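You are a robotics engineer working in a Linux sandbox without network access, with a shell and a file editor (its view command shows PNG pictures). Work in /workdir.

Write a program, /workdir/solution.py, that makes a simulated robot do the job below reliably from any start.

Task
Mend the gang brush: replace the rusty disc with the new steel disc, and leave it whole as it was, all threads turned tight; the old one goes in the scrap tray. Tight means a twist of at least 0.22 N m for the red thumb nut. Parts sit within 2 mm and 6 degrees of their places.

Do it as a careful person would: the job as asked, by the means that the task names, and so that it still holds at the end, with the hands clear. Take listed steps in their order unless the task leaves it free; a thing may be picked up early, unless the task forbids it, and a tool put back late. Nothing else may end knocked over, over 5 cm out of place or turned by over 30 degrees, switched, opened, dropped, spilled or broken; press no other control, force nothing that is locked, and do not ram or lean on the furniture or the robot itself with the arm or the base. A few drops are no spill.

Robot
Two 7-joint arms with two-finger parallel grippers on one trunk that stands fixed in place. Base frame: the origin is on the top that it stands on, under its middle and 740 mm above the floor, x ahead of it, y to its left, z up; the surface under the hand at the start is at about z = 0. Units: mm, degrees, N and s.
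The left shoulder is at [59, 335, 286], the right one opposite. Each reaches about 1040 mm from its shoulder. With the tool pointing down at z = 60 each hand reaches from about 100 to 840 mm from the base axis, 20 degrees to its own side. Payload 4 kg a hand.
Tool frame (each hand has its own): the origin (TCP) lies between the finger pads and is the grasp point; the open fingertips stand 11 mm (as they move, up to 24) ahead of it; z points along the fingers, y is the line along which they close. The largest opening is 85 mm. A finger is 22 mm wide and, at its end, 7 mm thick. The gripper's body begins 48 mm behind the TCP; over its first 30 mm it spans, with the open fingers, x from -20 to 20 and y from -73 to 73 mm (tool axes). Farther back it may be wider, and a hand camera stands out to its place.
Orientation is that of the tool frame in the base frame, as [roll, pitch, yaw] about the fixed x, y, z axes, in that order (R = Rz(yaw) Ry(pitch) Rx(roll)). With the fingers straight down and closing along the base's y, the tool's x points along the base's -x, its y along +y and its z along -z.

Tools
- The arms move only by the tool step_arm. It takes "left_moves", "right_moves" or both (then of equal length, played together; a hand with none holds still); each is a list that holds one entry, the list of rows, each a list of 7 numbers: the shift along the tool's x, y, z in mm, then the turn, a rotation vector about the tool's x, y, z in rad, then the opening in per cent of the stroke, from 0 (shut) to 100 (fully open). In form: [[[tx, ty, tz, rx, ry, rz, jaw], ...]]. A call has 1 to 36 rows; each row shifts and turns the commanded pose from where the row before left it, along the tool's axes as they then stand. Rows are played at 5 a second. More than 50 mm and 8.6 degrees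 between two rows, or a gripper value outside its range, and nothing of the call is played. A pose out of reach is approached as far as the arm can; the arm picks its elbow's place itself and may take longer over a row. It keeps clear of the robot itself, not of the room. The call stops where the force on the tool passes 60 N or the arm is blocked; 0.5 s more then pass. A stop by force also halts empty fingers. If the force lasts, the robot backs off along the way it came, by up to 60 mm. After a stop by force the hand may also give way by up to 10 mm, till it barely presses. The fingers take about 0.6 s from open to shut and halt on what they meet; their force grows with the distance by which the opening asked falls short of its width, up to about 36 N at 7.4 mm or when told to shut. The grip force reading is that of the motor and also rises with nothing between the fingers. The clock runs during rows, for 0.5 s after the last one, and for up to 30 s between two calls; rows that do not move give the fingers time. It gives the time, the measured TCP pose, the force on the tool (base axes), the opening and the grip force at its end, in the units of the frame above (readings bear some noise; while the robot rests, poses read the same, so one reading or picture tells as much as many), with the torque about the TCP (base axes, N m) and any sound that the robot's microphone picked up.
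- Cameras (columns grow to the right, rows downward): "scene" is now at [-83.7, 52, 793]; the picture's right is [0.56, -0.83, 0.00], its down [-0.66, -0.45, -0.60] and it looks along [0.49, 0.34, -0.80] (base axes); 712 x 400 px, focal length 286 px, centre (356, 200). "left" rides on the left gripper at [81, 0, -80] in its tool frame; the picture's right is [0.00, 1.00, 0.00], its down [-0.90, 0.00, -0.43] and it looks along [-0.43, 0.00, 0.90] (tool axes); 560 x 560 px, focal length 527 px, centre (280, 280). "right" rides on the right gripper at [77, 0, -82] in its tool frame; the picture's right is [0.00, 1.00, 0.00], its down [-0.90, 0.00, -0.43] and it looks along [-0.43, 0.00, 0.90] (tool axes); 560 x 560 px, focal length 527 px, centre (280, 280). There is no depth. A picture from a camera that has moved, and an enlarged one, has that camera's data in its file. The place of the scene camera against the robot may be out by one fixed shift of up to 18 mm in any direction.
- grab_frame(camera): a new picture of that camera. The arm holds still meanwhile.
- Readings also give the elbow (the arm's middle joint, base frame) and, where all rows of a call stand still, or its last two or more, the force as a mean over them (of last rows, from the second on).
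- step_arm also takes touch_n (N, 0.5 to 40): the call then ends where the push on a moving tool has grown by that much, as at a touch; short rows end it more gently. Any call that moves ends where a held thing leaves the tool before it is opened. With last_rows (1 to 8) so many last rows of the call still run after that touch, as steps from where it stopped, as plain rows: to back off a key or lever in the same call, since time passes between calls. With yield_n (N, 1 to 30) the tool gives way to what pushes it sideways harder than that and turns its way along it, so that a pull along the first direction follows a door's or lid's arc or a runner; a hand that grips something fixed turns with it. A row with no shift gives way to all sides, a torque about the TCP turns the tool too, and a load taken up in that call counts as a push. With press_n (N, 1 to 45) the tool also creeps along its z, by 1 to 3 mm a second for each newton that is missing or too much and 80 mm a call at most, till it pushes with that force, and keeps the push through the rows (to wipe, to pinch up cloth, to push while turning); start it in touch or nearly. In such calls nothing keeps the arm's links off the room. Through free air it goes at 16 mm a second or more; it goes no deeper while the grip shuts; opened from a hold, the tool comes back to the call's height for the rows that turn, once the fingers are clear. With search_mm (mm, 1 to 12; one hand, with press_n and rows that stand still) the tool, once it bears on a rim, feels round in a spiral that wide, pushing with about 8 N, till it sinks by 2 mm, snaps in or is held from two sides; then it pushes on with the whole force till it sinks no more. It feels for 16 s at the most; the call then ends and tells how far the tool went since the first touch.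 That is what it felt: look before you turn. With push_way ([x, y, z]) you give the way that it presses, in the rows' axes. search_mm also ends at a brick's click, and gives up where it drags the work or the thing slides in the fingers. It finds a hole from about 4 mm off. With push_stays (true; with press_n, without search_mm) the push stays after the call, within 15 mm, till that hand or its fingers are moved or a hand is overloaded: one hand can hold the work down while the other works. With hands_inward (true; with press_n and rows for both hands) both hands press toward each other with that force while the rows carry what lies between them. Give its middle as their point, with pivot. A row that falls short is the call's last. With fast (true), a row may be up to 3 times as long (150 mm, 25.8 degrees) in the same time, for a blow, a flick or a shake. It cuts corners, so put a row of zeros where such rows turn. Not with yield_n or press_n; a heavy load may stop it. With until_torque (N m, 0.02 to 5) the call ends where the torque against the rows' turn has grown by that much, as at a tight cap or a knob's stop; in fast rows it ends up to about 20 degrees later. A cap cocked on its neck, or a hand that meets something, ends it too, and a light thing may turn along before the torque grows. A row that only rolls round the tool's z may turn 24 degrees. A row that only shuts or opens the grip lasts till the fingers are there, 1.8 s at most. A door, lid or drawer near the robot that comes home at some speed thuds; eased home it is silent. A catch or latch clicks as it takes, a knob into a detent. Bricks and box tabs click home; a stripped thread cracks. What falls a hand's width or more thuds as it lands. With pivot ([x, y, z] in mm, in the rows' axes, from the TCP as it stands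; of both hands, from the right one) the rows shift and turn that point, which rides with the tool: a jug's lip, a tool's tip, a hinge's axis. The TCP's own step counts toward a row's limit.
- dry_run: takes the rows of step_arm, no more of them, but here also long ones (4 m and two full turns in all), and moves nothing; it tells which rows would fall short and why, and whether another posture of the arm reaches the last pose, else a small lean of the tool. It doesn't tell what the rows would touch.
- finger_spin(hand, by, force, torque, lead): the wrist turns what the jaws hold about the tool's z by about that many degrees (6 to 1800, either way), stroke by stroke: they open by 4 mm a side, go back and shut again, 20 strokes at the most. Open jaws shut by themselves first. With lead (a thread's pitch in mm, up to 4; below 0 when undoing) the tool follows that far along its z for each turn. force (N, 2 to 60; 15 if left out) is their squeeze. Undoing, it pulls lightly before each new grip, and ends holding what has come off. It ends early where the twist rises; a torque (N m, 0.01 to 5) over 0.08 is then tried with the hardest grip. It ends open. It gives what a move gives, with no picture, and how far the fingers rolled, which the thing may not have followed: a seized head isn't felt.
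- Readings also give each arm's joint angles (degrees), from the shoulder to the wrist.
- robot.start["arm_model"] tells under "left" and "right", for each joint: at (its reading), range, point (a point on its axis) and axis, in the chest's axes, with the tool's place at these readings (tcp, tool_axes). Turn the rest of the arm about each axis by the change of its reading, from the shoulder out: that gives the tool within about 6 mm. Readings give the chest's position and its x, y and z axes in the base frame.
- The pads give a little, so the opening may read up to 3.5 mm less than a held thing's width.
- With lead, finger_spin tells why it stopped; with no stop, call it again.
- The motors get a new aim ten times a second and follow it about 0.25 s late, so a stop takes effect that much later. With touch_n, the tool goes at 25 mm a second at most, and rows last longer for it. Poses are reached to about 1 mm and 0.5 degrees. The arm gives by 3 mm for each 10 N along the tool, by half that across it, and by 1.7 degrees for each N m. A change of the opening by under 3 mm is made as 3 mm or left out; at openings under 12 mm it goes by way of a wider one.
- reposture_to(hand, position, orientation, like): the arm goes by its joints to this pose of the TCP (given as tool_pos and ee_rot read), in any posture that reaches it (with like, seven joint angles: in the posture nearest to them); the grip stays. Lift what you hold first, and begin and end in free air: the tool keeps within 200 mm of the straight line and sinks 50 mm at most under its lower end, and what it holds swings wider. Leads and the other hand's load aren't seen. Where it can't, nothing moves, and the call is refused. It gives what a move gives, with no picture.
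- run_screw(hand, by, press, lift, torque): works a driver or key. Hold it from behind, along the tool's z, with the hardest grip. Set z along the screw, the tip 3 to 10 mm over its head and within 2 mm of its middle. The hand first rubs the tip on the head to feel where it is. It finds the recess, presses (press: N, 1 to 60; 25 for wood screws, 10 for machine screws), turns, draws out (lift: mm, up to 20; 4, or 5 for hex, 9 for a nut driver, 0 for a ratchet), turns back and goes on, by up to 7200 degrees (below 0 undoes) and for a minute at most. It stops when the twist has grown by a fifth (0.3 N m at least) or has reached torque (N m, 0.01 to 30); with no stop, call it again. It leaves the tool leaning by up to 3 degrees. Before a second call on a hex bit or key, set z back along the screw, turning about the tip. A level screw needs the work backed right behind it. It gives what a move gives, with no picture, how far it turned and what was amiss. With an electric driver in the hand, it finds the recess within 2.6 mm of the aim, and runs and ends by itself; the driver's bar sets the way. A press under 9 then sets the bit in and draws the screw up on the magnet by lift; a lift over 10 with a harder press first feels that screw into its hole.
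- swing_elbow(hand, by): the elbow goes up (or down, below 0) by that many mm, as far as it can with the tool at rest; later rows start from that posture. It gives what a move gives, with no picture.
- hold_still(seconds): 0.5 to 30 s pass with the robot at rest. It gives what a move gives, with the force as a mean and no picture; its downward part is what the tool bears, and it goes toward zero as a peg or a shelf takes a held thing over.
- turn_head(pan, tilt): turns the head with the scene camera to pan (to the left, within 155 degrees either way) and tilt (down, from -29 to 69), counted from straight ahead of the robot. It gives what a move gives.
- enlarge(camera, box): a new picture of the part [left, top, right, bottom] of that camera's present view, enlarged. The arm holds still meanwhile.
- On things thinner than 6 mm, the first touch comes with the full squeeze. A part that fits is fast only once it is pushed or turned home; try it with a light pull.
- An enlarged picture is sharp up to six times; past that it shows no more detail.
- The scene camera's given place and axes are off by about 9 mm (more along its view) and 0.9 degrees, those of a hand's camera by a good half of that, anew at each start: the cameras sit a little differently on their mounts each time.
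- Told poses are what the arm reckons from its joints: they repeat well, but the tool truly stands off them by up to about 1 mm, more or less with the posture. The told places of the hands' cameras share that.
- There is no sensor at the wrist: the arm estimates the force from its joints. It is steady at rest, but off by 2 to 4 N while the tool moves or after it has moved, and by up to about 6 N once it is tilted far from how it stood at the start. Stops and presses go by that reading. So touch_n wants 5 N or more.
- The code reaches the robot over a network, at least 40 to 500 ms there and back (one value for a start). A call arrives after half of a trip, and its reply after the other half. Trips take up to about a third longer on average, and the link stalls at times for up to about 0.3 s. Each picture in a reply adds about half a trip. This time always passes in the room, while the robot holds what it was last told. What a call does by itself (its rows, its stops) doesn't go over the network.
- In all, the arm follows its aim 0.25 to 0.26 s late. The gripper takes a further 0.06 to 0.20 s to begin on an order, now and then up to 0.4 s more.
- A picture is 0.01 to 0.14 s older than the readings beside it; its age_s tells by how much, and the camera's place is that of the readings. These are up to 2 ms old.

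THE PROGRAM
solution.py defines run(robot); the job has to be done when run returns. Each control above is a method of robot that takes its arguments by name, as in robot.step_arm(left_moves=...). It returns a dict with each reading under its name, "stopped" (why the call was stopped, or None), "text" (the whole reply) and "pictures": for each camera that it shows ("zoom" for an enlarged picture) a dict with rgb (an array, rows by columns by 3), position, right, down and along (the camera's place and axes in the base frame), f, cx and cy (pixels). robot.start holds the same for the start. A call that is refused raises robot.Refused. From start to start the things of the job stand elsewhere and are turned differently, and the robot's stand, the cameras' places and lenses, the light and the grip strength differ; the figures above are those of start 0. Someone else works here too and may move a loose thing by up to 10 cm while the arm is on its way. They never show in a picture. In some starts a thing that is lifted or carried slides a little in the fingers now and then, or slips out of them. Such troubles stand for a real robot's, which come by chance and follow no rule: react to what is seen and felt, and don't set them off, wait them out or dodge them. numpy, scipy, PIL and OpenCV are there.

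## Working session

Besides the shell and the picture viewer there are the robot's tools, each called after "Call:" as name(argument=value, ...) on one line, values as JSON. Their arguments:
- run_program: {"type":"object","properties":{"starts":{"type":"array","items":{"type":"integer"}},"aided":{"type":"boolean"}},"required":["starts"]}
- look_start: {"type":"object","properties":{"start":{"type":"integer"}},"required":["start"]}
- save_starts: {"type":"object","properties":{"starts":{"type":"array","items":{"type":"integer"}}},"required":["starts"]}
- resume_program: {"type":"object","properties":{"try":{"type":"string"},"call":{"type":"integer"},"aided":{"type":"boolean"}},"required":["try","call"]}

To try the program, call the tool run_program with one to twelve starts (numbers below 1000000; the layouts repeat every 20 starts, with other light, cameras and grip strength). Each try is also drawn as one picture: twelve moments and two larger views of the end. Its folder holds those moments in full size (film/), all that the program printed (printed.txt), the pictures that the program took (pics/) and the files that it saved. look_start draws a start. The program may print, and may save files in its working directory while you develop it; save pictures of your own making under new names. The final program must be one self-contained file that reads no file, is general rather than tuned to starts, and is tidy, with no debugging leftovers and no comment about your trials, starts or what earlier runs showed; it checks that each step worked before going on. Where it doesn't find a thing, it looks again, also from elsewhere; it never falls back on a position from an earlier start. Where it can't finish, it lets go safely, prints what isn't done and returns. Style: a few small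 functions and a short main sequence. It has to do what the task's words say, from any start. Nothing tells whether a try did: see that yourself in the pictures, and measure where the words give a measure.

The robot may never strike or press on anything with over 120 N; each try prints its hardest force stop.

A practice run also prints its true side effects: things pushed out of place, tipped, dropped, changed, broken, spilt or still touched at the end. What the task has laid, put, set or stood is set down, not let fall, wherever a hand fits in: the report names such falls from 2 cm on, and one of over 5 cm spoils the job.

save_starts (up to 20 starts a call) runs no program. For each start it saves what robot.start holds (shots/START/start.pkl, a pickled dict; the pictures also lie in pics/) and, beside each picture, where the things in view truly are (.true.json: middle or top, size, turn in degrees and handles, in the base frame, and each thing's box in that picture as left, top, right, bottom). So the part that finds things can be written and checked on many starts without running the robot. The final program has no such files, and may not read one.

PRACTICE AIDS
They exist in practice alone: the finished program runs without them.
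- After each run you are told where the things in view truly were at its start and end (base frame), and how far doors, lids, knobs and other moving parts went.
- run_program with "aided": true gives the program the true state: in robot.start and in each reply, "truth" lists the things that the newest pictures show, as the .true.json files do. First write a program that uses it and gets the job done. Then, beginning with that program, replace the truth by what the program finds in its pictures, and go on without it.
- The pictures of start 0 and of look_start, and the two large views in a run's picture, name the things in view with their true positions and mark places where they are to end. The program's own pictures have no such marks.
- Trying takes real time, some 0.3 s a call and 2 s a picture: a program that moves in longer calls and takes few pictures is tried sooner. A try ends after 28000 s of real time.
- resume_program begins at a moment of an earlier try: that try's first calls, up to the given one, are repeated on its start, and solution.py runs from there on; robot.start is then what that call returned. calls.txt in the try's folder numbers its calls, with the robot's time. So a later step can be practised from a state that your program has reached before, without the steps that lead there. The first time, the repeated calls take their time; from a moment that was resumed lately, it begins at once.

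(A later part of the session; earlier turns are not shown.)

```bash
cd /workdir && wc -l src/*.py && cat src/a_head.py src/c_arm.py
```

```text
  131 src/a_head.py
  173 src/b_vis.py
  140 src/c_arm.py
  177 src/d_plan.py
  400 src/e_job.py
 1021 total
"""Mend the gang brush: undo the nut, unstack, swap the rusty disc for the new one, restack, tighten."""
from collections import namedtuple
from contextlib import suppress
from dataclasses import dataclass

import cv2
import numpy as np
from numpy.linalg import norm
from scipy import ndimage
from scipy.optimize import minimize
from scipy.signal import fftconvolve
from scipy.spatial.transform import Rotation

UP = np.array([0., 0., 1.])
LEAN = 40        # leaning so far, the hand clears the spindle and its camera is straight over the grip
HOVER = 180      # height of the TCP between moves
PLAY = 12        # how much wider than a part the fingers open
BERTH = 28       # how far the arms keep off the leaflet
TIP = 127        # height of the spindle's tip
SEATS = (52, 64, 76, 88, 100, 112)    # heights of the undersides: discs and spacers in turn, then the nut
PERCH = 121      # where the loose nut's underside rests on the tip
PITCH = 1.5
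STROKES = 50     # more than the whole thread takes
TWIST = 0.35     # N m: well over the 0.22 asked for, and under what makes the fingers slip
REST = {'left': (-135, 15, 0, 60, 0, 60, 0), 'right': (50, 0, 0, 60, 0, 60, 0)}

Shape = namedtuple('Shape', 'width height rings')    # rings: radii of the edges on its upper face
DISC = Shape(55, 12, (14.6, 7.25))
SPACER = Shape(24, 12, (11.9, 7.25))
NUT = Shape(34, 20, (16.5, 5))
SPINDLE = Shape(12, 0, (4,))
ON_RIM = {NUT: Shape(40, 17, ()), SPACER: Shape(27, 12, ())}    # lying so: corner to corner, and up to the axis
PLATE = np.array([55, 32])                           # half sides of the brush's foot
TRAY = np.array([65, 55])
LEAFLET = np.array([210, 133])                       # half its width, and how far back its upper edge leans
WOOD = (.2, .28)                                     # the bench's tint under a neutral light
TINTS = {'grey': (0, 0), 'brass': (.21, .63), 'rusty': (.34, .18), 'red': (.84, .07)}
DISCS = {'grey': 'steel disc', 'brass': 'brass disc', 'rusty': 'rusty disc'}
SPACERS = {'grey': 'spacer'}

Plan = namedtuple('Plan', 'arm posture heading lean sweep merit', defaults=[0, 0, 0, 0])


@dataclass(eq=False)
class Part:
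    name: str
    kind: Shape
    colour: str
    seat: float               # height of its underside on the finished brush
    place: str = 'spindle'    # or 'bench', 'tray', 'hand', 'lost'
    at: np.ndarray = None     # middle of its underside
    on_rim: bool = False
    upside_down: bool = False

    @property
    def shape(self):
        return ON_RIM[self.kind] if self.on_rim else self.kind


class Setback(Exception):
    """A step did not work out."""


class Moved(Setback):
    """A part is no longer where it was left."""


class DeadEnd(Exception):
    """There is nothing left to try."""


# ---------------------------------------------------------------- geometry

def level(xy, z):
    return np.array([xy[0], xy[1], z], float)


def direction(degrees):
    angle = np.radians(degrees)
    return np.stack([np.cos(angle), np.sin(angle), 0 * angle], -1)


def tool_axes(heading, lean):
    """Orientation of a hand whose fingers lean from straight down toward the heading."""
    angles = np.stack(np.broadcast_arrays(heading, 180 - lean), -1)
    return Rotation.from_euler('ZY', angles, degrees=True).as_matrix() * [-1, -1, 1]


def finger_reach(opening):
    """How far the fingertips stand ahead of the TCP; they swing on 57 mm links."""
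    return -29 + 53 * np.sqrt(1 - ((opening / 2 - 5) / 57) ** 2)


def grip_offset(shape, heading, lean):
    """From a part's underside to the TCP of a grip whose pads end just above that underside."""
    reach, (cos, sin, _) = finger_reach(shape.width), direction(lean)
    return (shape.height / 2 - 3.5 + 11 * abs(sin) + reach * cos) * UP - (reach - 10) * sin * direction(heading)


def hand_balls(opening):
    """Balls (x, y, z, radius) that enclose the hand and wrist, in the tool frame."""
    side, end = opening / 2, finger_reach(opening - PLAY)
    half = [(x, side + 3.5, end - 3, 3.5) for x in (-8, 0, 8)]
    half += [(-4, side + 5, end - 17, 8), (4, side + 5, end - 17, 8), (0, side + 12, end - 42, 15),
             (0, 42 + side / 4, -62, 21), (0, 10, -85, 36), (52, 25, -148, 23)]
    middle = [(-44, 0, -105, 25), (78, 0, -98, 30)] + [(0, 0, z, 46) for z in (-130, -180, -230, -280)]
    return np.array(half + [(x, -y, z, r) for x, y, z, r in half] + middle)


def block(xy, top, radius=0, half=(0, 0), yaw=0, taper=0):
    """An obstacle: a rectangle with these half sides, grown by the radius; with a taper it narrows to a ridge."""
    return (*xy[:2], *direction(yaw)[:2], *half, radius, top, taper)


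TRUNK = [block((0, 0), 60, 55), block((-33, 0), 90, 15, (92, 18)), block((-25, 0), 350, 22, (25, 0)),
         block((-95, 0), 850, 28, (45, 0))]
WALLS = [block((380, -380), 2000, 90, (2000, 100), 45),    # grown by what the elbow may stray from its plan
         block((-340, -340), 2000, 0, (100, 2000), 45)]


def gap(points, blocks):
    """Distance from each point to the nearest block, below zero inside one."""
    x, y, cos, sin, long, wide, radius, top, taper = np.transpose(blocks)
    dx, dy, z = points[..., :1] - x, points[..., 1:2] - y, points[..., 2:]
    along, across = abs(dx * cos + dy * sin) - long, (abs(dy * cos - dx * sin) - wide + taper * z) / np.hypot(1, taper)

    def both(a, b):
        return np.hypot(np.maximum(a, 0), np.maximum(b, 0)) + np.minimum(np.maximum(a, b), 0)
    return both(both(along, across) - radius, z - top).min(-1)


# ---------------------------------------------------------------- the arms

class Arm:
    """One arm: its kinematics and its plain moves."""

    def __init__(self, robot, hand):
        self.robot, self.hand, self.reply = robot, hand, robot.start
        model, chest = robot.start['arm_model'][hand], np.array(robot.start['chest position'])
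        self.zero, self.range, self.axis = (np.array(model[key]) for key in ('at', 'range', 'axis'))
        self.point, self.tcp, self.axes = model['point'] + chest, model['tcp'] + chest, np.transpose(model['tool_axes'])
        self.opening, self.aim = 85, self.pose()
        self.mount = calibrate(robot.start['pictures'][hand], *self.aim, self.read('opening'))
        self.station = None    # how it takes hold on the spindle
        self.spindle = None    # where it sees the spindle from there

    def read(self, name):
        return np.array(self.reply[f'{self.hand}_{name}'])

    def pose(self):
        return self.read('tool_pos'), Rotation.from_euler('xyz', self.read('ee_rot'), degrees=True).as_matrix()

    def holds(self, part):
        least = part.kind.height if part.on_rim else part.kind.width
        return least - 5 < self.read('opening') < part.shape.width + 4

    def view(self):
        picture = self.robot.grab_frame(camera=self.hand)['pictures'][self.hand]
        if self.mount is None and self.opening:
            self.mount = calibrate(picture, *self.pose(), self.read('opening'))
        return View(picture, self.mount)

    def forward(self, postures):
        """Places of the seven joints and the TCP, and the tool's axes."""
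        axes, shift, places = np.eye(3), np.zeros(3), []
        for i, point in enumerate(self.point):
            places.append(axes @ point + shift)
            turn = np.multiply.outer(postures[..., i] - self.zero[i], self.axis[i])
            axes = axes @ Rotation.from_rotvec(turn, degrees=True).as_matrix()
            shift = places[-1] - axes @ point
        return np.stack(np.broadcast_arrays(*places, axes @ self.tcp + shift), -2), axes @ self.axes

    def postures(self, tcp, axes, flip):
        """Joint angles that reach these poses with the elbow up; flip (1 or -1) picks the wrist's side."""
        straight, rest = self.forward(np.zeros(7))
        upper, fore, hand = np.diff(straight[1::2, 2])
        x, y, z = (tcp - hand * axes[..., 2] - level(straight[0], straight[1, 2])).T
        bend = np.arccos(np.clip((x * x + y * y + z * z - upper ** 2 - fore ** 2) / (2 * upper * fore), -1, 1))
        tilt = np.arctan2(np.hypot(x, y), z) - np.arctan2(fore * np.sin(bend), upper + fore * np.cos(bend))
        swing, way = np.arctan2(y, x), self.axis[0, 2]
        forearm = Rotation.from_euler('ZY', np.column_stack([swing, tilt + bend]))
        wrist = (forearm.inv() * Rotation.from_matrix(axes @ rest.T)).as_euler('ZYZ')
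        wrist = (wrist + (flip < 0) * np.array([np.pi, 0, np.pi])) * [-way, flip, -way]
        return (np.degrees(np.column_stack([swing * way, tilt, 0 * x, bend, wrist])) + 180) % 360 - 180

    def clearance(self, postures, balls, blocks):
        """Least distance between the blocks and the forearm, wrist and hand."""
        places, axes = self.forward(postures)
        hand = places[:, 7:] + balls[:, :3] @ axes.transpose(0, 2, 1)
        forearm = np.linspace(places[:, 3], places[:, 5], 6, axis=1)
        return np.minimum((gap(hand, blocks) - balls[:, 3]).min(1), gap(forearm, blocks).min(1) - 55)

    def level_ways(self, start, end):
        """Ways between two postures on which the hand turns only about the upright, so that a part stays level."""
        places, axes = self.forward(np.array([start, end]))
        *tilt, yaw = Rotation.from_matrix(axes[1] @ axes[0].T).as_rotvec(degrees=True)
        along = np.linspace(0, 1, 25)[:, None]
        bows = np.random.default_rng(0).normal(0, (50, 50, 30, 25), (120, 2, 4))
        bows[0] = 0
        for bow in bows if norm(tilt) < 6 else ():
            for turn in (yaw, yaw - 360 * np.sign(yaw)):
                way = along * [*(places[1, 7] - places[0, 7]), turn] + np.sin(np.pi * along * [1, 2]) @ bow
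                turned = Rotation.from_rotvec(way[:, 3:] * UP, degrees=True).as_matrix() @ axes[0]
                way = self.postures(places[0, 7] + way[:, :3], turned, np.sign(end[5]))
                way[[0, -1]] = start, end
                steps = abs(np.diff(way, axis=0)).max(1)
                if steps.max() < 50 and self.slack(way) > 0:
                    yield way[np.linspace(0, 24, min(int(steps.sum() / 30) + 2, 9), dtype=int)]

    def free_ways(self, start, end):
        """Ways between two postures: straight, over the top, and round."""
        yield np.array([start, end])
        detours = np.random.default_rng(0).normal((0, -10, 0, 0, 0, 0, 0), (15, 10, 0, 20, 20, 20, 20), (300, 2, 7))
        detours *= np.linspace(.4, 2.5, 300)[:, None, None]
        detours[:4] = np.outer((-6, -12, -24, -40), np.eye(7)[1])[:, None]
        for first, last in detours:
            yield np.clip([start, start + first, end + last, end], *(self.range + [1, -1]).T)

    def slack(self, postures):
        """How far the joints stay from their limits, and the elbow from being straight."""
        return min((postures - self.range[:, 0]).min(), (self.range[:, 1] - postures).min(), postures[:, 3].min() - 15)

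    def call(self, tool, **args):
        try:
            self.reply = getattr(self.robot, tool)(**args)
        except self.robot.Refused as why:
            raise Setback(f'{tool} was refused: {why}') from None
        if self.reply['stopped']:
            self.aim = self.pose()
        return self.reply['stopped'] or ''

    def slide(self, goal, axes=None, stride=40, **guard):
        """Move the TCP along a straight line; tells whether something stopped it."""
        start, before = self.aim
        axes = before if axes is None else axes
        turn = Rotation.from_matrix(before.T @ axes).as_rotvec()
        n = min(int(max(norm(goal - start) / stride, norm(turn) / .14)) + 1, 36)
        steps = (goal - start) / n @ (before @ Rotation.from_rotvec(np.outer(range(n), turn / n)).as_matrix())
        rows = [[*step.tolist(), *(turn / n).tolist(), self.opening / .85] for step in steps]
        if self.call('step_arm', **{f'{self.hand}_moves': [rows]}, **guard):
            return True
        if norm(self.pose()[0] - goal) > 10:
            self.aim = self.pose()
            raise Setback(f'the {self.hand} hand fell short')
        self.aim = goal, axes
        return False

    def rise(self, z, **guard):
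        return self.slide(level(self.aim[0], z), **guard)

    def grip(self, opening):
        self.opening = opening
        self.slide(self.aim[0])

    def swing(self, posture, most=70):
        """Go by the joints, in hops short enough to keep to the straight line between the postures."""
        start = self.read('joint angles')
        for hop in np.linspace(start, posture, int(abs(posture - start).max() / most) + 2)[1:]:
            places, axes = self.forward(hop)
            try:
                stopped = self.call('reposture_to', hand=self.hand, position=places[7].tolist(), like=hop.tolist(),
                                    orientation=Rotation.from_matrix(axes).as_euler('xyz', degrees=True).tolist())
            except Setback:
                if most < 15:
                    raise
                return self.swing(posture, most / 2)
            if stopped:
                raise Setback(stopped)
            self.aim = places[7], axes
```

```bash
cd /workdir && cat src/d_plan.py
```

```text
# ---------------------------------------------------------------- planning

class Bench:
    """What is known of the work place, and the choice of ways through it."""

    def __init__(self, robot):
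        self.robot = robot
        self.arms = [Arm(robot, 'right'), Arm(robot, 'left')]    # the one at work comes first
        self.parts = []
        self.top = None                                          # points of the bench top
        self.spots = []                                          # (worth, point) of those with room, the best first
        self.brush = self.plate_yaw = self.tray = self.tray_yaw = self.leaflet = None
        self.current, self.failed = None, []                     # the plan in use, and those that led to a setback
        self.gauge = None                                        # a slanting look at the tight nut: plan and result

    def map(self, view):
        """Lay out the bench from the scene camera; gives the likeliest place of a loose disc."""
        step = 4
        points = sheet(np.array([250, 250, 0]), 600, step)
        tint, seen = view.tints(points), view.sees(points)
        tint -= np.median(tint[seen & (abs(norm(points, axis=2) - 140) < 40)], 0)
        wood = ndimage.binary_opening(seen & (abs(tint) < .08).all(2), iterations=2)
        wood &= largest(ndimage.binary_dilation(wood, iterations=10))
        top = hull(wood)
        pale = ndimage.binary_fill_holes(top & ~wood & (abs(tint[..., 0] + .12) < .12))
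        leaflet = largest(ndimage.binary_opening(pale, iterations=12))
        leaflet = pale & ndimage.binary_dilation(leaflet, iterations=40, mask=pale)
        nut = points[lone_patch(tint[..., 0] > .3, top & ~leaflet, 44 / step)]
        self.brush = level(nut + (view.at - nut) * TIP / view.at[2], 0)
        self.tray, self.tray_yaw, _ = find_tray(view, self.brush, 400)
        self.leaflet = find_leaflet(points[leaflet], self.brush)
        room = step * ndimage.distance_transform_edt(wood)
        worth = np.minimum(room, 90) / 5 - norm(points - self.brush, axis=2) / 8
        grid = (np.indices(top.shape) % 5 == 0).all(0)
        self.top, free = points[grid & top], grid & (room > 50)
        self.spots = sorted(zip(worth[free], points[free]), key=lambda spot: -spot[0])
        return points[lone_patch(~wood, top & ~leaflet & (gap(points, TRUNK) > 50), DISC.width / step)]

    def blocks(self, arm, target=None, berth=BERTH):
        """The obstacles for an arm; whatever stands at the target is the work itself, not an obstacle."""
        things = [block(part.at, part.at[2] + part.shape.height, part.shape.width / 2)
                  for part in self.parts if part.place in ('bench', 'tray')]
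        if self.brush is not None:
            empty = [part.seat for part in self.parts if part.seat and part.place in ('bench', 'hand')]
            stack = min(empty, default=PERCH + NUT.height)
            things += [block(self.brush, stack, DISC.width / 2), block(self.brush, TIP + 5, SPINDLE.width)]
        things = [thing for thing in things if target is None or norm(thing[:2] - target[:2]) > 10]
        things += [block(other.point[0], 340 if other is arm else 700, 47) for other in self.arms]
        if self.plate_yaw is not None:
            things.append(block(self.brush, 8, half=PLATE, yaw=self.plate_yaw))
        if self.tray is not None:
            for side in range(4):
                yaw, (out, along) = self.tray_yaw + 90 * side, np.roll(TRAY, side)
                things.append(block(self.tray + (out - 2) * direction(yaw), 30, 2, (0, along - 2), yaw))
        if self.leaflet is not None:
            middle, half, yaw = self.leaflet
            things.append(block(middle, 2 * LEAFLET[1] + berth, berth, half, yaw, .5))
        return things + TRUNK + WALLS

    def plan(self, arm, shape, at, lean=LEAN, sweep=0, back=0, headings=range(0, 360, 10), berth=BERTH):
        """The best way to come straight down on a part (or short of it by back) and roll there by sweep, or None."""
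        rolls = np.linspace(0, sweep, abs(sweep) // 10 + 1)
        share, roll = np.transpose([(1, 0), (.7, 0), (.4, 0), (.15, 0)] + [(0, roll) for roll in rolls])
        stages = np.add.outer(headings, roll).ravel()
        tcp = at + grip_offset(shape, stages, lean) - back * direction(stages)
        tcp[:, 2] += np.resize(share, len(tcp)) * (HOVER - tcp[:, 2])
        blocks, plans = self.blocks(arm, at, berth), []
        if sweep:    # a spin is only allowed farther from the arms' feet
            blocks += [block(other.point[0], 215, 56) for other in self.arms]
        for flip in (1, -1):
            postures = arm.postures(tcp, tool_axes(stages, lean), flip)
            clear = arm.clearance(postures, hand_balls(shape.width + PLAY), blocks).reshape(len(headings), -1).min(1)
            for heading, room, way in zip(headings, clear, postures.reshape(len(headings), -1, 7)):
                slack, whirl = arm.slack(way), abs(np.diff(way, axis=0)).max()
                if room > 1 and slack > 1 and whirl < 60:
                    travel = abs(way[0] - arm.read('joint angles')).max()
                    bend = 35 if at[2] > TIP else min(abs(way[:, 5]).min(), 35)
                    merit = min(room, 20) + min(slack, 10) + min(bend / 1.5, 2 * bend - 27) + abs(sweep) / 3
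                    merit -= travel / 7 + 12 * self.failures(arm, way[0])
                    plans.append(Plan(arm, way[0], heading, lean, sweep, merit))
        return self.best(plans)

    def failures(self, arm, posture):
        return sum(bad.arm is arm and abs(bad.posture - posture).max() < 30 for bad in self.failed)

    def best(self, plans):
        """The best of the plans there are; a change of arms counts against one."""
        return max(filter(None, plans), key=lambda plan: plan.merit - 15 * (plan.arm is not self.arms[0]), default=None)

    def plan_for(self, arm, place, part=None):
        """How this arm would take hold of a part, or let go of it, on the spindle, in the tray or where it lies."""
        if place == 'spindle':
            arm.station = arm.station or self.plan(arm, DISC, level(self.brush, SEATS[0]))
            return arm.station
        return self.plan(arm, part.shape, part.at if place == part.place else self.tray)

    def corner_plan(self, part):
        """How to get at a loose part in a tight corner: at another lean or, failing that, with less room to spare."""
        for leans, step, berth in (((0, 20, LEAN, 55), 10, BERTH), (range(-40, 71, 10), 5, 4)):
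            plan = self.best(self.plan(arm, part.shape, part.at, lean, headings=range(0, 360, step), berth=berth)
                             for arm in self.arms for lean in leans)
            if plan and self.failures(plan.arm, plan.posture) < 2:
                break
        return plan

    def spin_plan(self, way):
        """How to take the nut from above, with room to roll it down (1) or up (-1)."""
        return self.best(self.plan(arm, NUT, level(self.brush, SEATS[-1]), 0, -sweep * way)
                         for arm in self.arms for sweep in (40, 70, 100, 130, 160))

    def parking(self, arm, part, lean, goal):
        """A free spot where this arm can leave a part, and whence an arm can take it on to the goal."""
        takers = [other for other in self.arms if self.plan_for(other, 'tray' if goal == 'tray' else 'spindle', part)]
        again = 0 if part.on_rim else LEAN
        others = [block(other.at, 20, other.shape.width / 2) for other in self.parts if other.place == 'bench']
        others += [block(self.tray, 30, 15, TRAY, self.tray_yaw), block(self.brush, 8, max(PLATE))]
        choices = []
        for worth, spot in self.spots:
            plan = gap(spot, others) > part.shape.width / 2 + 22 and self.plan(arm, part.shape, spot, lean)
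            onward = plan and self.best(self.plan(other, part.shape, spot, again) for other in takers)
            if onward:
                choices.append((worth + plan.merit + onward.merit - 15 * (onward.arm is not arm), plan, spot))
            if len(choices) == 40:
                break
        if not choices:
            raise Setback('there is no room to put it down')
        choices = [choice[1:] for choice in sorted(choices, key=lambda choice: -choice[0])[:10]]
        ends = [np.array([arm.read('joint angles'), plan.posture]) for plan, _ in choices]
        return next((choice for choice, way in zip(choices, ends) if self.clear(arm, way, arm.level_ways)), choices[0])

    def clear(self, arm, ends, ways):
        """The stops of the best of the ways between two postures; none if none keeps clear of things."""
        blocks, balls = self.blocks(arm), np.vstack([hand_balls(85), (0, 0, 0, DISC.width / 2)])
        other = self.arms[arm is self.arms[0]]
        resting = other.forward(np.array(REST[other.hand]))[0][3:]

        def measure(path):
            places = arm.forward(path)[0]
            apart = norm(places[:, 3:, None] - resting, axis=3).min() - 180
            room = min(arm.clearance(path, balls, blocks).min(), places[:, 7, 2].min() - 120, apart, 20)
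            return room, norm(np.diff(places[:, 7], axis=0), axis=1).sum()

        (at_ends, straight), choices = measure(ends), []
        for stops in ways(*ends):
            room, length = measure(np.linspace(stops[:-1], stops[1:], 60 // len(stops), axis=1).reshape(-1, 7))
            if room > at_ends - 4 and length < 1.1 * straight + 20:
                return list(stops[1:])
            if room > min(at_ends - 3, 2):
                turning = abs(np.diff(stops, axis=0)).max(1).sum()
                choices.append((min(room, 12) - length / 40 - turning / 15, list(stops[1:])))
        return max(choices, key=lambda choice: choice[0])[1] if choices else []

    def route(self, start, plan):
        """Stops from a posture to where a plan begins, on a level way if there is one."""
        arm, ends = plan.arm, np.array([start, plan.posture])
        return self.clear(arm, ends, arm.level_ways) or self.clear(arm, ends, arm.free_ways)

    def travel(self, plan):
        """Swing an arm to where its plan begins, once the other has made room; gives that arm."""
        if plan is None:
            raise Setback('no arm gets there')
        if plan.arm is not self.arms[0]:
            self.rest()
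            self.arms.reverse()
        self.current = plan
        stops = self.route(plan.arm.read('joint angles'), plan)
        if not stops:
            raise Setback(f'no clear way for the {plan.arm.hand} arm')
        for stop in stops:
            plan.arm.swing(stop)
        return plan.arm

    def rest(self):
        arm = self.arms[0]
        self.travel(Plan(arm, np.array(REST[arm.hand])))
```

```bash
cd /workdir && cat src/e_job.py
```

```text
# ---------------------------------------------------------------- looking

def look_at(bench, target, back, arms=None):
    """A picture of a place from above, taken from that far back, or None if no arm gets there."""
    plan = bench.best(bench.plan(arm, DISC, level(target, HOVER - 25), back=back) for arm in arms or bench.arms)
    try:
        return bench.travel(plan).view()
    except Setback:
        return None


def sight(bench, view, part, reach):
    """Tells whether the view shows the part within reach of where it should be, and notes its place."""
    others = [other.at for other in bench.parts if other is not part and other.place in ('bench', 'tray')]
    if view and part.on_rim:
        top, _ = find_on_rim(view, part, reach) or (None, None)
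    else:
        top = view and find(view, part.shape, part.colour, part.at + part.shape.height * UP, reach, others)
    if top is not None:
        part.at = level(top, part.at[2])
    return top is not None


def search(bench, part):
    """Sweep the bench with a hand camera, from where the part should be outward, till two views agree on it."""
    near = part.at
    for back in (100, 30):
        unseen = bench.top[norm(bench.top - near, axis=1) < 450]
        while len(unseen):
            part.at = level(unseen[norm(unseen - near, axis=1).argmin()], near[2])
            unseen = unseen[norm((unseen - part.at)[:, :2], axis=1) > 100]
            view = look_at(bench, part.at, back)
            for part.on_rim in (False, True) if part.place == 'lost' and part.kind in ON_RIM else (False,):
                if sight(bench, view, part, 170):
                    if sight(bench, look_at(bench, part.at, 0) or look_at(bench, part.at, 60), part, 10):
                        return
    raise DeadEnd(f'the {part.name} is nowhere to be seen')


def inspect_tray(bench, arms=None):
    """Measure the tray with a hand camera, from elsewhere if not all of it shows."""
    for back in (130, 100, 160, 70):
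        view = look_at(bench, bench.tray, back, arms)
        if view:
            bench.tray, bench.tray_yaw, half = find_tray(view, bench.tray, 200)
            if abs(half - TRAY).max() < 6:
                return
    raise Setback('no view shows the whole tray')


def note_resting_place(bench, part):
    in_tray = gap(part.at, [block(bench.tray, 99, half=TRAY, yaw=bench.tray_yaw)]) < -10
    on_foot = gap(part.at, [block(bench.brush, 99, half=PLATE, yaw=bench.plate_yaw)]) < 0
    part.place, part.at = 'tray' if in_tray else 'bench', level(part.at, bench.tray[2] if in_tray else 8 * on_foot)


def find_again(bench, part):
    """Look for a lost part on the spindle, then on the bench, and see how it lies."""
    bench.arms[0].grip(DISC.width + PLAY)
    part.on_rim = part.upside_down = False
    near, part.at = part.at, level(bench.brush, PERCH if part.kind == NUT else part.seat)
    if part.seat and sight(bench, look_at(bench, bench.brush, 0), part, 3):
        part.place = 'spindle'
        return
    part.at = level(near, 0)
    search(bench, part)
    note_resting_place(bench, part)
    if part.shape == NUT:
        view = look_at(bench, part.at, 170) or look_at(bench, part.at, 130)
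        part.upside_down = sight(bench, view, part, 10) and neck_ahead(view, part.at + NUT.height / 2 * UP, UP)


def identify(bench, seat):
    """The part that lies on top of the stack, at this height."""
    shape, names = (SPACER, SPACERS) if SEATS.index(seat) % 2 else (DISC, DISCS)
    for back in (0, 10, 20):
        view = look_at(bench, bench.brush, back)
        for colour, name in names.items():
            part = Part(name, shape, colour, seat, at=level(bench.brush, seat))
            if sight(bench, view, part, 4):
                bench.parts.append(part)
                return part
    raise DeadEnd(f'the part at height {seat} is not as expected')


def overview(bench):
    """Swing both arms out of the scene camera's way and map the bench; gives that camera's view."""
    for arm in bench.arms:
        arm.rise(max(arm.aim[0][2], 340))
    for arm in bench.arms[::-1]:
        arm.swing(np.array(REST[arm.hand]))
    for pan, tilt in ((50, 58), (25, 52), (75, 62)):
        bench.robot.turn_head(pan=pan, tilt=tilt)
        scene = View(bench.robot.grab_frame(camera='scene')['pictures']['scene'])
        with suppress(Setback):
            bench.map(scene)
            return scene
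    raise DeadEnd('the scene camera does not show the work')


def survey(bench):
    """Find the nut, the tray and the new disc; the nut's place also sets the scene camera's map right."""
    scene = overview(bench)
    if (plan := bench.spin_plan(-1)) and plan.arm is not bench.arms[0]:
        bench.arms.reverse()
    nut = Part('nut', NUT, 'red', SEATS[-1], at=level(bench.brush, SEATS[-1]))
    search(bench, nut)
    scene.at += level(nut.at - bench.brush, 0)
    new = Part('new disc', DISC, 'grey', None, 'bench', bench.map(scene))
    bench.brush = level(nut.at, 0)
    bench.plate_yaw = find_plate_yaw(bench.arms[0].view(), bench.brush)
    if sight(bench, look_at(bench, bench.brush, 100), nut, 10):
        bench.gauge = bench.current, nut.at
    inspect_tray(bench)
    search(bench, new)
    bench.parts += [nut, new]
    return nut, new


def sits_low(bench, nut):
    """Tells whether the same slanting look as at first shows the nut at the same height."""
    if bench.gauge is None:
        return nut.at[2] < nut.seat + 2
    plan, first = bench.gauge
    top = find(bench.travel(plan).view(), NUT, nut.colour, first + NUT.height * UP, 10)
    return top is not None and norm((top - first)[:2]) < 1.5


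# ---------------------------------------------------------------- handling

def take(bench, part, plan):
    """Come down on a part and lift it; two looks steer the hand, unless its camera leans too low to see the part."""
    arm = bench.travel(plan)
    offset, axes = grip_offset(part.shape, plan.heading, plan.lean), tool_axes(plan.heading, plan.lean)
    arm.grip(part.shape.width + PLAY)
    planned = part.at
    for height, reach in ((HOVER, 130), (part.at[2] + offset[2] + 45, 15)):
        arm.slide(level(part.at + offset, height), axes)
        if part.place == 'spindle':
            sight(bench, arm.view(), part, 3)
        elif plan.lean >= 0 and not sight(bench, arm.view(), part, reach):
            part.place = 'lost'
            raise Setback('it is not where it was')
        if norm(part.at - planned) > 6:
            raise Moved('it has moved')
    arm.slide(level(part.at + offset, height))
    if arm.slide(part.at + offset, stride=5, touch_n=9) and arm.aim[0][2] > part.at[2] + offset[2] + 3:
        raise Setback('something is in the way of the hand')
    arm.grip(0)
    lift(arm, part)


def lift(arm, part):
    part.place = 'hand'
    if not arm.holds(part) or arm.rise(HOVER, stride=15) or not arm.holds(part):
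        raise Setback('the fingers do not hold it')


def lower(arm, part, offset, at, touch_n, early):
    """Feel the held part down to its place, let go and rise; it may touch that much early."""
    goal = at + offset
    touched = arm.slide(goal - 12 * UP, stride=3.5, touch_n=touch_n)
    if not arm.holds(part) or not touched or arm.aim[0][2] > goal[2] + early:
        raise Setback('it did not come down on its place')
    arm.grip(part.shape.width + PLAY)
    part.place, part.at = 'lost', at
    arm.rise(HOVER)


def set_down(bench, part, plan, spot):
    arm = bench.travel(plan)
    offset = grip_offset(part.shape, plan.heading, plan.lean)
    arm.slide(level(spot + offset, spot[2] + offset[2] + 40), tool_axes(plan.heading, plan.lean))
    lower(arm, part, offset, spot, touch_n=7, early=10)
    if not sight(bench, arm.view(), part, 25):
        raise Setback('it is not where it was put')
    note_resting_place(bench, part)


def park(bench, part, goal, lean):
    plan, spot = bench.parking(bench.arms[0], part, lean, goal)
    bench.spots = [(worth, other) for worth, other in bench.spots if norm(other - spot) > 30]
    set_down(bench, part, plan, spot)


def scrap(bench, part):
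    inspect_tray(bench, bench.arms[:1])
    set_down(bench, part, bench.plan_for(bench.arms[0], 'tray', part), bench.tray)
    inspect_tray(bench)
    note_resting_place(bench, part)


def measure_spindle(bench, arm):
    """See the spindle's tip from where parts will be lined up with it, so that the camera's errors cancel."""
    heading = bench.travel(arm.station).station.heading
    arm.grip(DISC.width + PLAY)
    arm.slide(level(bench.brush, TIP + 6) + grip_offset(DISC, heading, LEAN), tool_axes(heading, LEAN))
    arm.spindle = find(arm.view(), SPINDLE, None, level(bench.brush, TIP), 4)
    arm.rise(HOVER)
    if arm.spindle is None:
        raise Setback('the spindle does not show')


def thread_on(bench, part):
    """Line the held part's hole up with the spindle by eye and slide it down."""
    arm = bench.travel(bench.arms[0].station)
    offset = grip_offset(part.shape, arm.station.heading, LEAN)
    arm.slide(level(arm.spindle, TIP + 20) + offset, tool_axes(arm.station.heading, LEAN))
    if arm.rise(TIP + 6 + offset[2], stride=5, touch_n=9):
        raise Setback('it hangs too low in the fingers')
    for _ in range(6):
        top = find(arm.view(), part.shape, part.colour, arm.pose()[0] - offset + part.shape.height * UP, 12)
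        if top is None:
            raise Setback('it does not lie level in the fingers')
        error = level(arm.spindle - top, 0)
        if norm(error) < .6:
            break
        arm.slide(arm.aim[0] + .75 * error)
    seat = level(arm.spindle, PERCH if part.shape == NUT else part.seat)
    lower(arm, part, level(arm.aim[0] - seat, offset[2]), seat, touch_n=11, early=4)
    if not sight(bench, arm.view(), part, 4):
        raise Setback('it is not on the spindle')
    part.place = 'spindle'


def pulls_free(arm):
    """Shut the fingers on the nut and try it with a light pull."""
    arm.grip(0)
    return not arm.rise(arm.aim[0][2] + 8, stride=1.5, touch_n=8)


def stroke(bench, nut, way):
    """Take the nut from above and turn it down (1) or up (-1) as far as the wrist has room; tells what stopped it."""
    plan = bench.spin_plan(way)
    arm = bench.travel(plan)
    arm.grip(NUT.width + PLAY)
    goal = level(bench.brush, nut.at[2]) + grip_offset(NUT, 0, 0)
    arm.slide(level(goal, HOVER), tool_axes(plan.heading, 0))
    if arm.slide(goal, stride=5, touch_n=9):
        raise Setback('something is in the way of the hand')
    room = abs(arm.reply.get(f"{arm.hand} joints allow a turn about the tool's z of", (360, 360))[way < 0]) - 20
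    if room < 30:
        raise Setback('the wrist has no room to roll')
    by, limit = way * min(abs(plan.sweep), room), {'torque': TWIST} if way > 0 else {}
    stopped = arm.call('finger_spin', hand=arm.hand, by=by, lead=way * PITCH, force=25, **limit)
    arm.aim, rolled = arm.pose(), arm.reply.get('fingers rolled', 0)
    if arm.read('opening') < NUT.width - 5:
        nut.place = 'lost'
        raise Setback('the fingers did not meet it')
    bench.brush = level(arm.aim[0], 0)
    nut.at = level(bench.brush, np.clip(nut.at[2] - PITCH * rolled / 360, nut.seat, PERCH))
    if 'come off' in stopped or (way < 0 and nut.at[2] == PERCH and pulls_free(arm)):
        arm.opening = 0
        lift(arm, nut)
    else:
        arm.grip(NUT.width + PLAY)
        arm.rise(HOVER)
    return stopped


def unscrew(bench, nut):
    for _ in range(STROKES):
        stroke(bench, nut, -1)
        if nut.place == 'hand':
            return
    raise DeadEnd('the nut does not come off')


# ---------------------------------------------------------------- the job

def carry(bench, part, goal):
    """Take a part up, and on to the tray or the spindle if one arm does both with ease."""
    picks = [bench.plan_for(arm, part.place, part) for arm in bench.arms]
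    easy = [pick for pick in picks if pick and pick.merit > 0]
    legs = [(pick, bench.plan_for(pick.arm, goal, part)) for pick in easy if goal != 'bench']
    direct = bench.best(pick for pick, onward in legs if onward and bench.route(pick.posture, onward))
    if not direct:
        pick = bench.best(easy or picks) if easy or part.place == 'spindle' else bench.corner_plan(part)
        return take(bench, part, pick)
    if goal == 'spindle' and direct.arm.spindle is None:
        return measure_spindle(bench, direct.arm)
    take(bench, part, direct)
    (scrap if goal == 'tray' else thread_on)(bench, part)


def turn_over(bench, part):
    """Tip a part from its rim onto its foot, or from its head onto its rim; from a corner it is fetched first."""
    lean, headings = -25, range(0, 360, 10)
    if part.on_rim:
        lean, headings, view = 0, (), look_at(bench, part.at, 0)
        if outline := view and find_on_rim(view, part, 10):
            middle, yaw = outline
            headings = (yaw + 180 * neck_ahead(view, middle, direction(yaw)),) if part.kind == NUT else (yaw, yaw + 180)
    plan = headings and bench.best(bench.plan(arm, part.shape, part.at, lean, headings=headings) for arm in bench.arms)
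    if not plan or bench.failures(plan.arm, plan.posture) > 1:
        return carry(bench, part, 'bench')
    take(bench, part, plan)
    part.on_rim, part.upside_down = part.upside_down, False
    park(bench, part, 'bench', 55)
    part.place = 'lost'


def regroup(bench, part, why):
    """After a setback, get the hand clear and take stock."""
    print(f'{part.name}: {why}')
    arm = bench.arms[0]
    if part.place == 'hand' and not arm.holds(part):
        part.place, part.at = 'lost', level(arm.pose()[0], 0)
        arm.grip(part.shape.width + PLAY)
    elif not isinstance(why, Moved):
        bench.failed.append(bench.current)
        if bench.current is arm.station:
            arm.station = arm.spindle = None
    arm.rise(max(arm.aim[0][2], HOVER))


def shift(bench, part, goal):
    """Bring a part to the bench, the tray or the spindle, from wherever it gets to on the way."""
    for _ in range(24):
        if part.place == 'lost':
            find_again(bench, part)
        if part.place == goal and not (part.on_rim or part.upside_down):
            return
        try:
            if part.place == 'hand':
                park(bench, part, goal, bench.current.lean)
            elif part.on_rim or part.upside_down:
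                turn_over(bench, part)
            elif part.place == 'spindle' and part.kind == NUT:
                unscrew(bench, part)
            else:
                carry(bench, part, goal)
        except Setback as why:
            regroup(bench, part, why)
    raise DeadEnd(f'the {part.name} did not get to the {goal}')


def run_down(bench, nut):
    """Turn the nut down till two grips in a row find it tight; tells whether it then sits on the stack."""
    tight = 0
    for _ in range(STROKES):
        try:
            tight = tight + 1 if 'rose to the torque' in stroke(bench, nut, 1) else 0
            if tight >= 2:
                return sits_low(bench, nut)
        except Setback as why:
            regroup(bench, nut, why)
            shift(bench, nut, 'spindle')
    return False


def fasten(bench, nut):
    """Put the nut on and tighten it; one that binds high up is taken off and started anew."""
    for again in range(3):
        if again:
            shift(bench, nut, 'bench')
        shift(bench, nut, 'spindle')
        if run_down(bench, nut):
            return
    raise DeadEnd('the nut did not come tight on the stack')


def unstack(bench):
    """Lay the parts aside down to the rusty disc; gives that, and the others from the lowest up."""
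    aside = []
    for seat in SEATS[-2::-1]:
        part = identify(bench, seat)
        if part.colour == 'rusty':
            return part, aside
        shift(bench, part, 'bench')
        aside.insert(0, part)
    raise DeadEnd('no disc looks rusty')


def withdraw(bench):
    """Lay down whatever is still held and take the arm away."""
    for part in bench.parts:
        if part.place == 'hand':
            shift(bench, part, 'bench')
    bench.rest()


def run(robot):
    bench = Bench(robot)
    try:
        nut, new = survey(bench)
        shift(bench, nut, 'bench')
        rusty, aside = unstack(bench)
        shift(bench, rusty, 'tray')
        new.seat, rusty.seat = rusty.seat, None
        for part in [new] + aside:
            shift(bench, part, 'spindle')
        fasten(bench, nut)
        print('The brush is mended.')
    except (Setback, DeadEnd) as why:
        print(f'Not done: {why}.', *(f'{part.name}: {part.place};' for part in bench.parts))
    try:
        withdraw(bench)
    except (Setback, DeadEnd) as why:
        print(f'The arm is not back at rest: {why}.')
```

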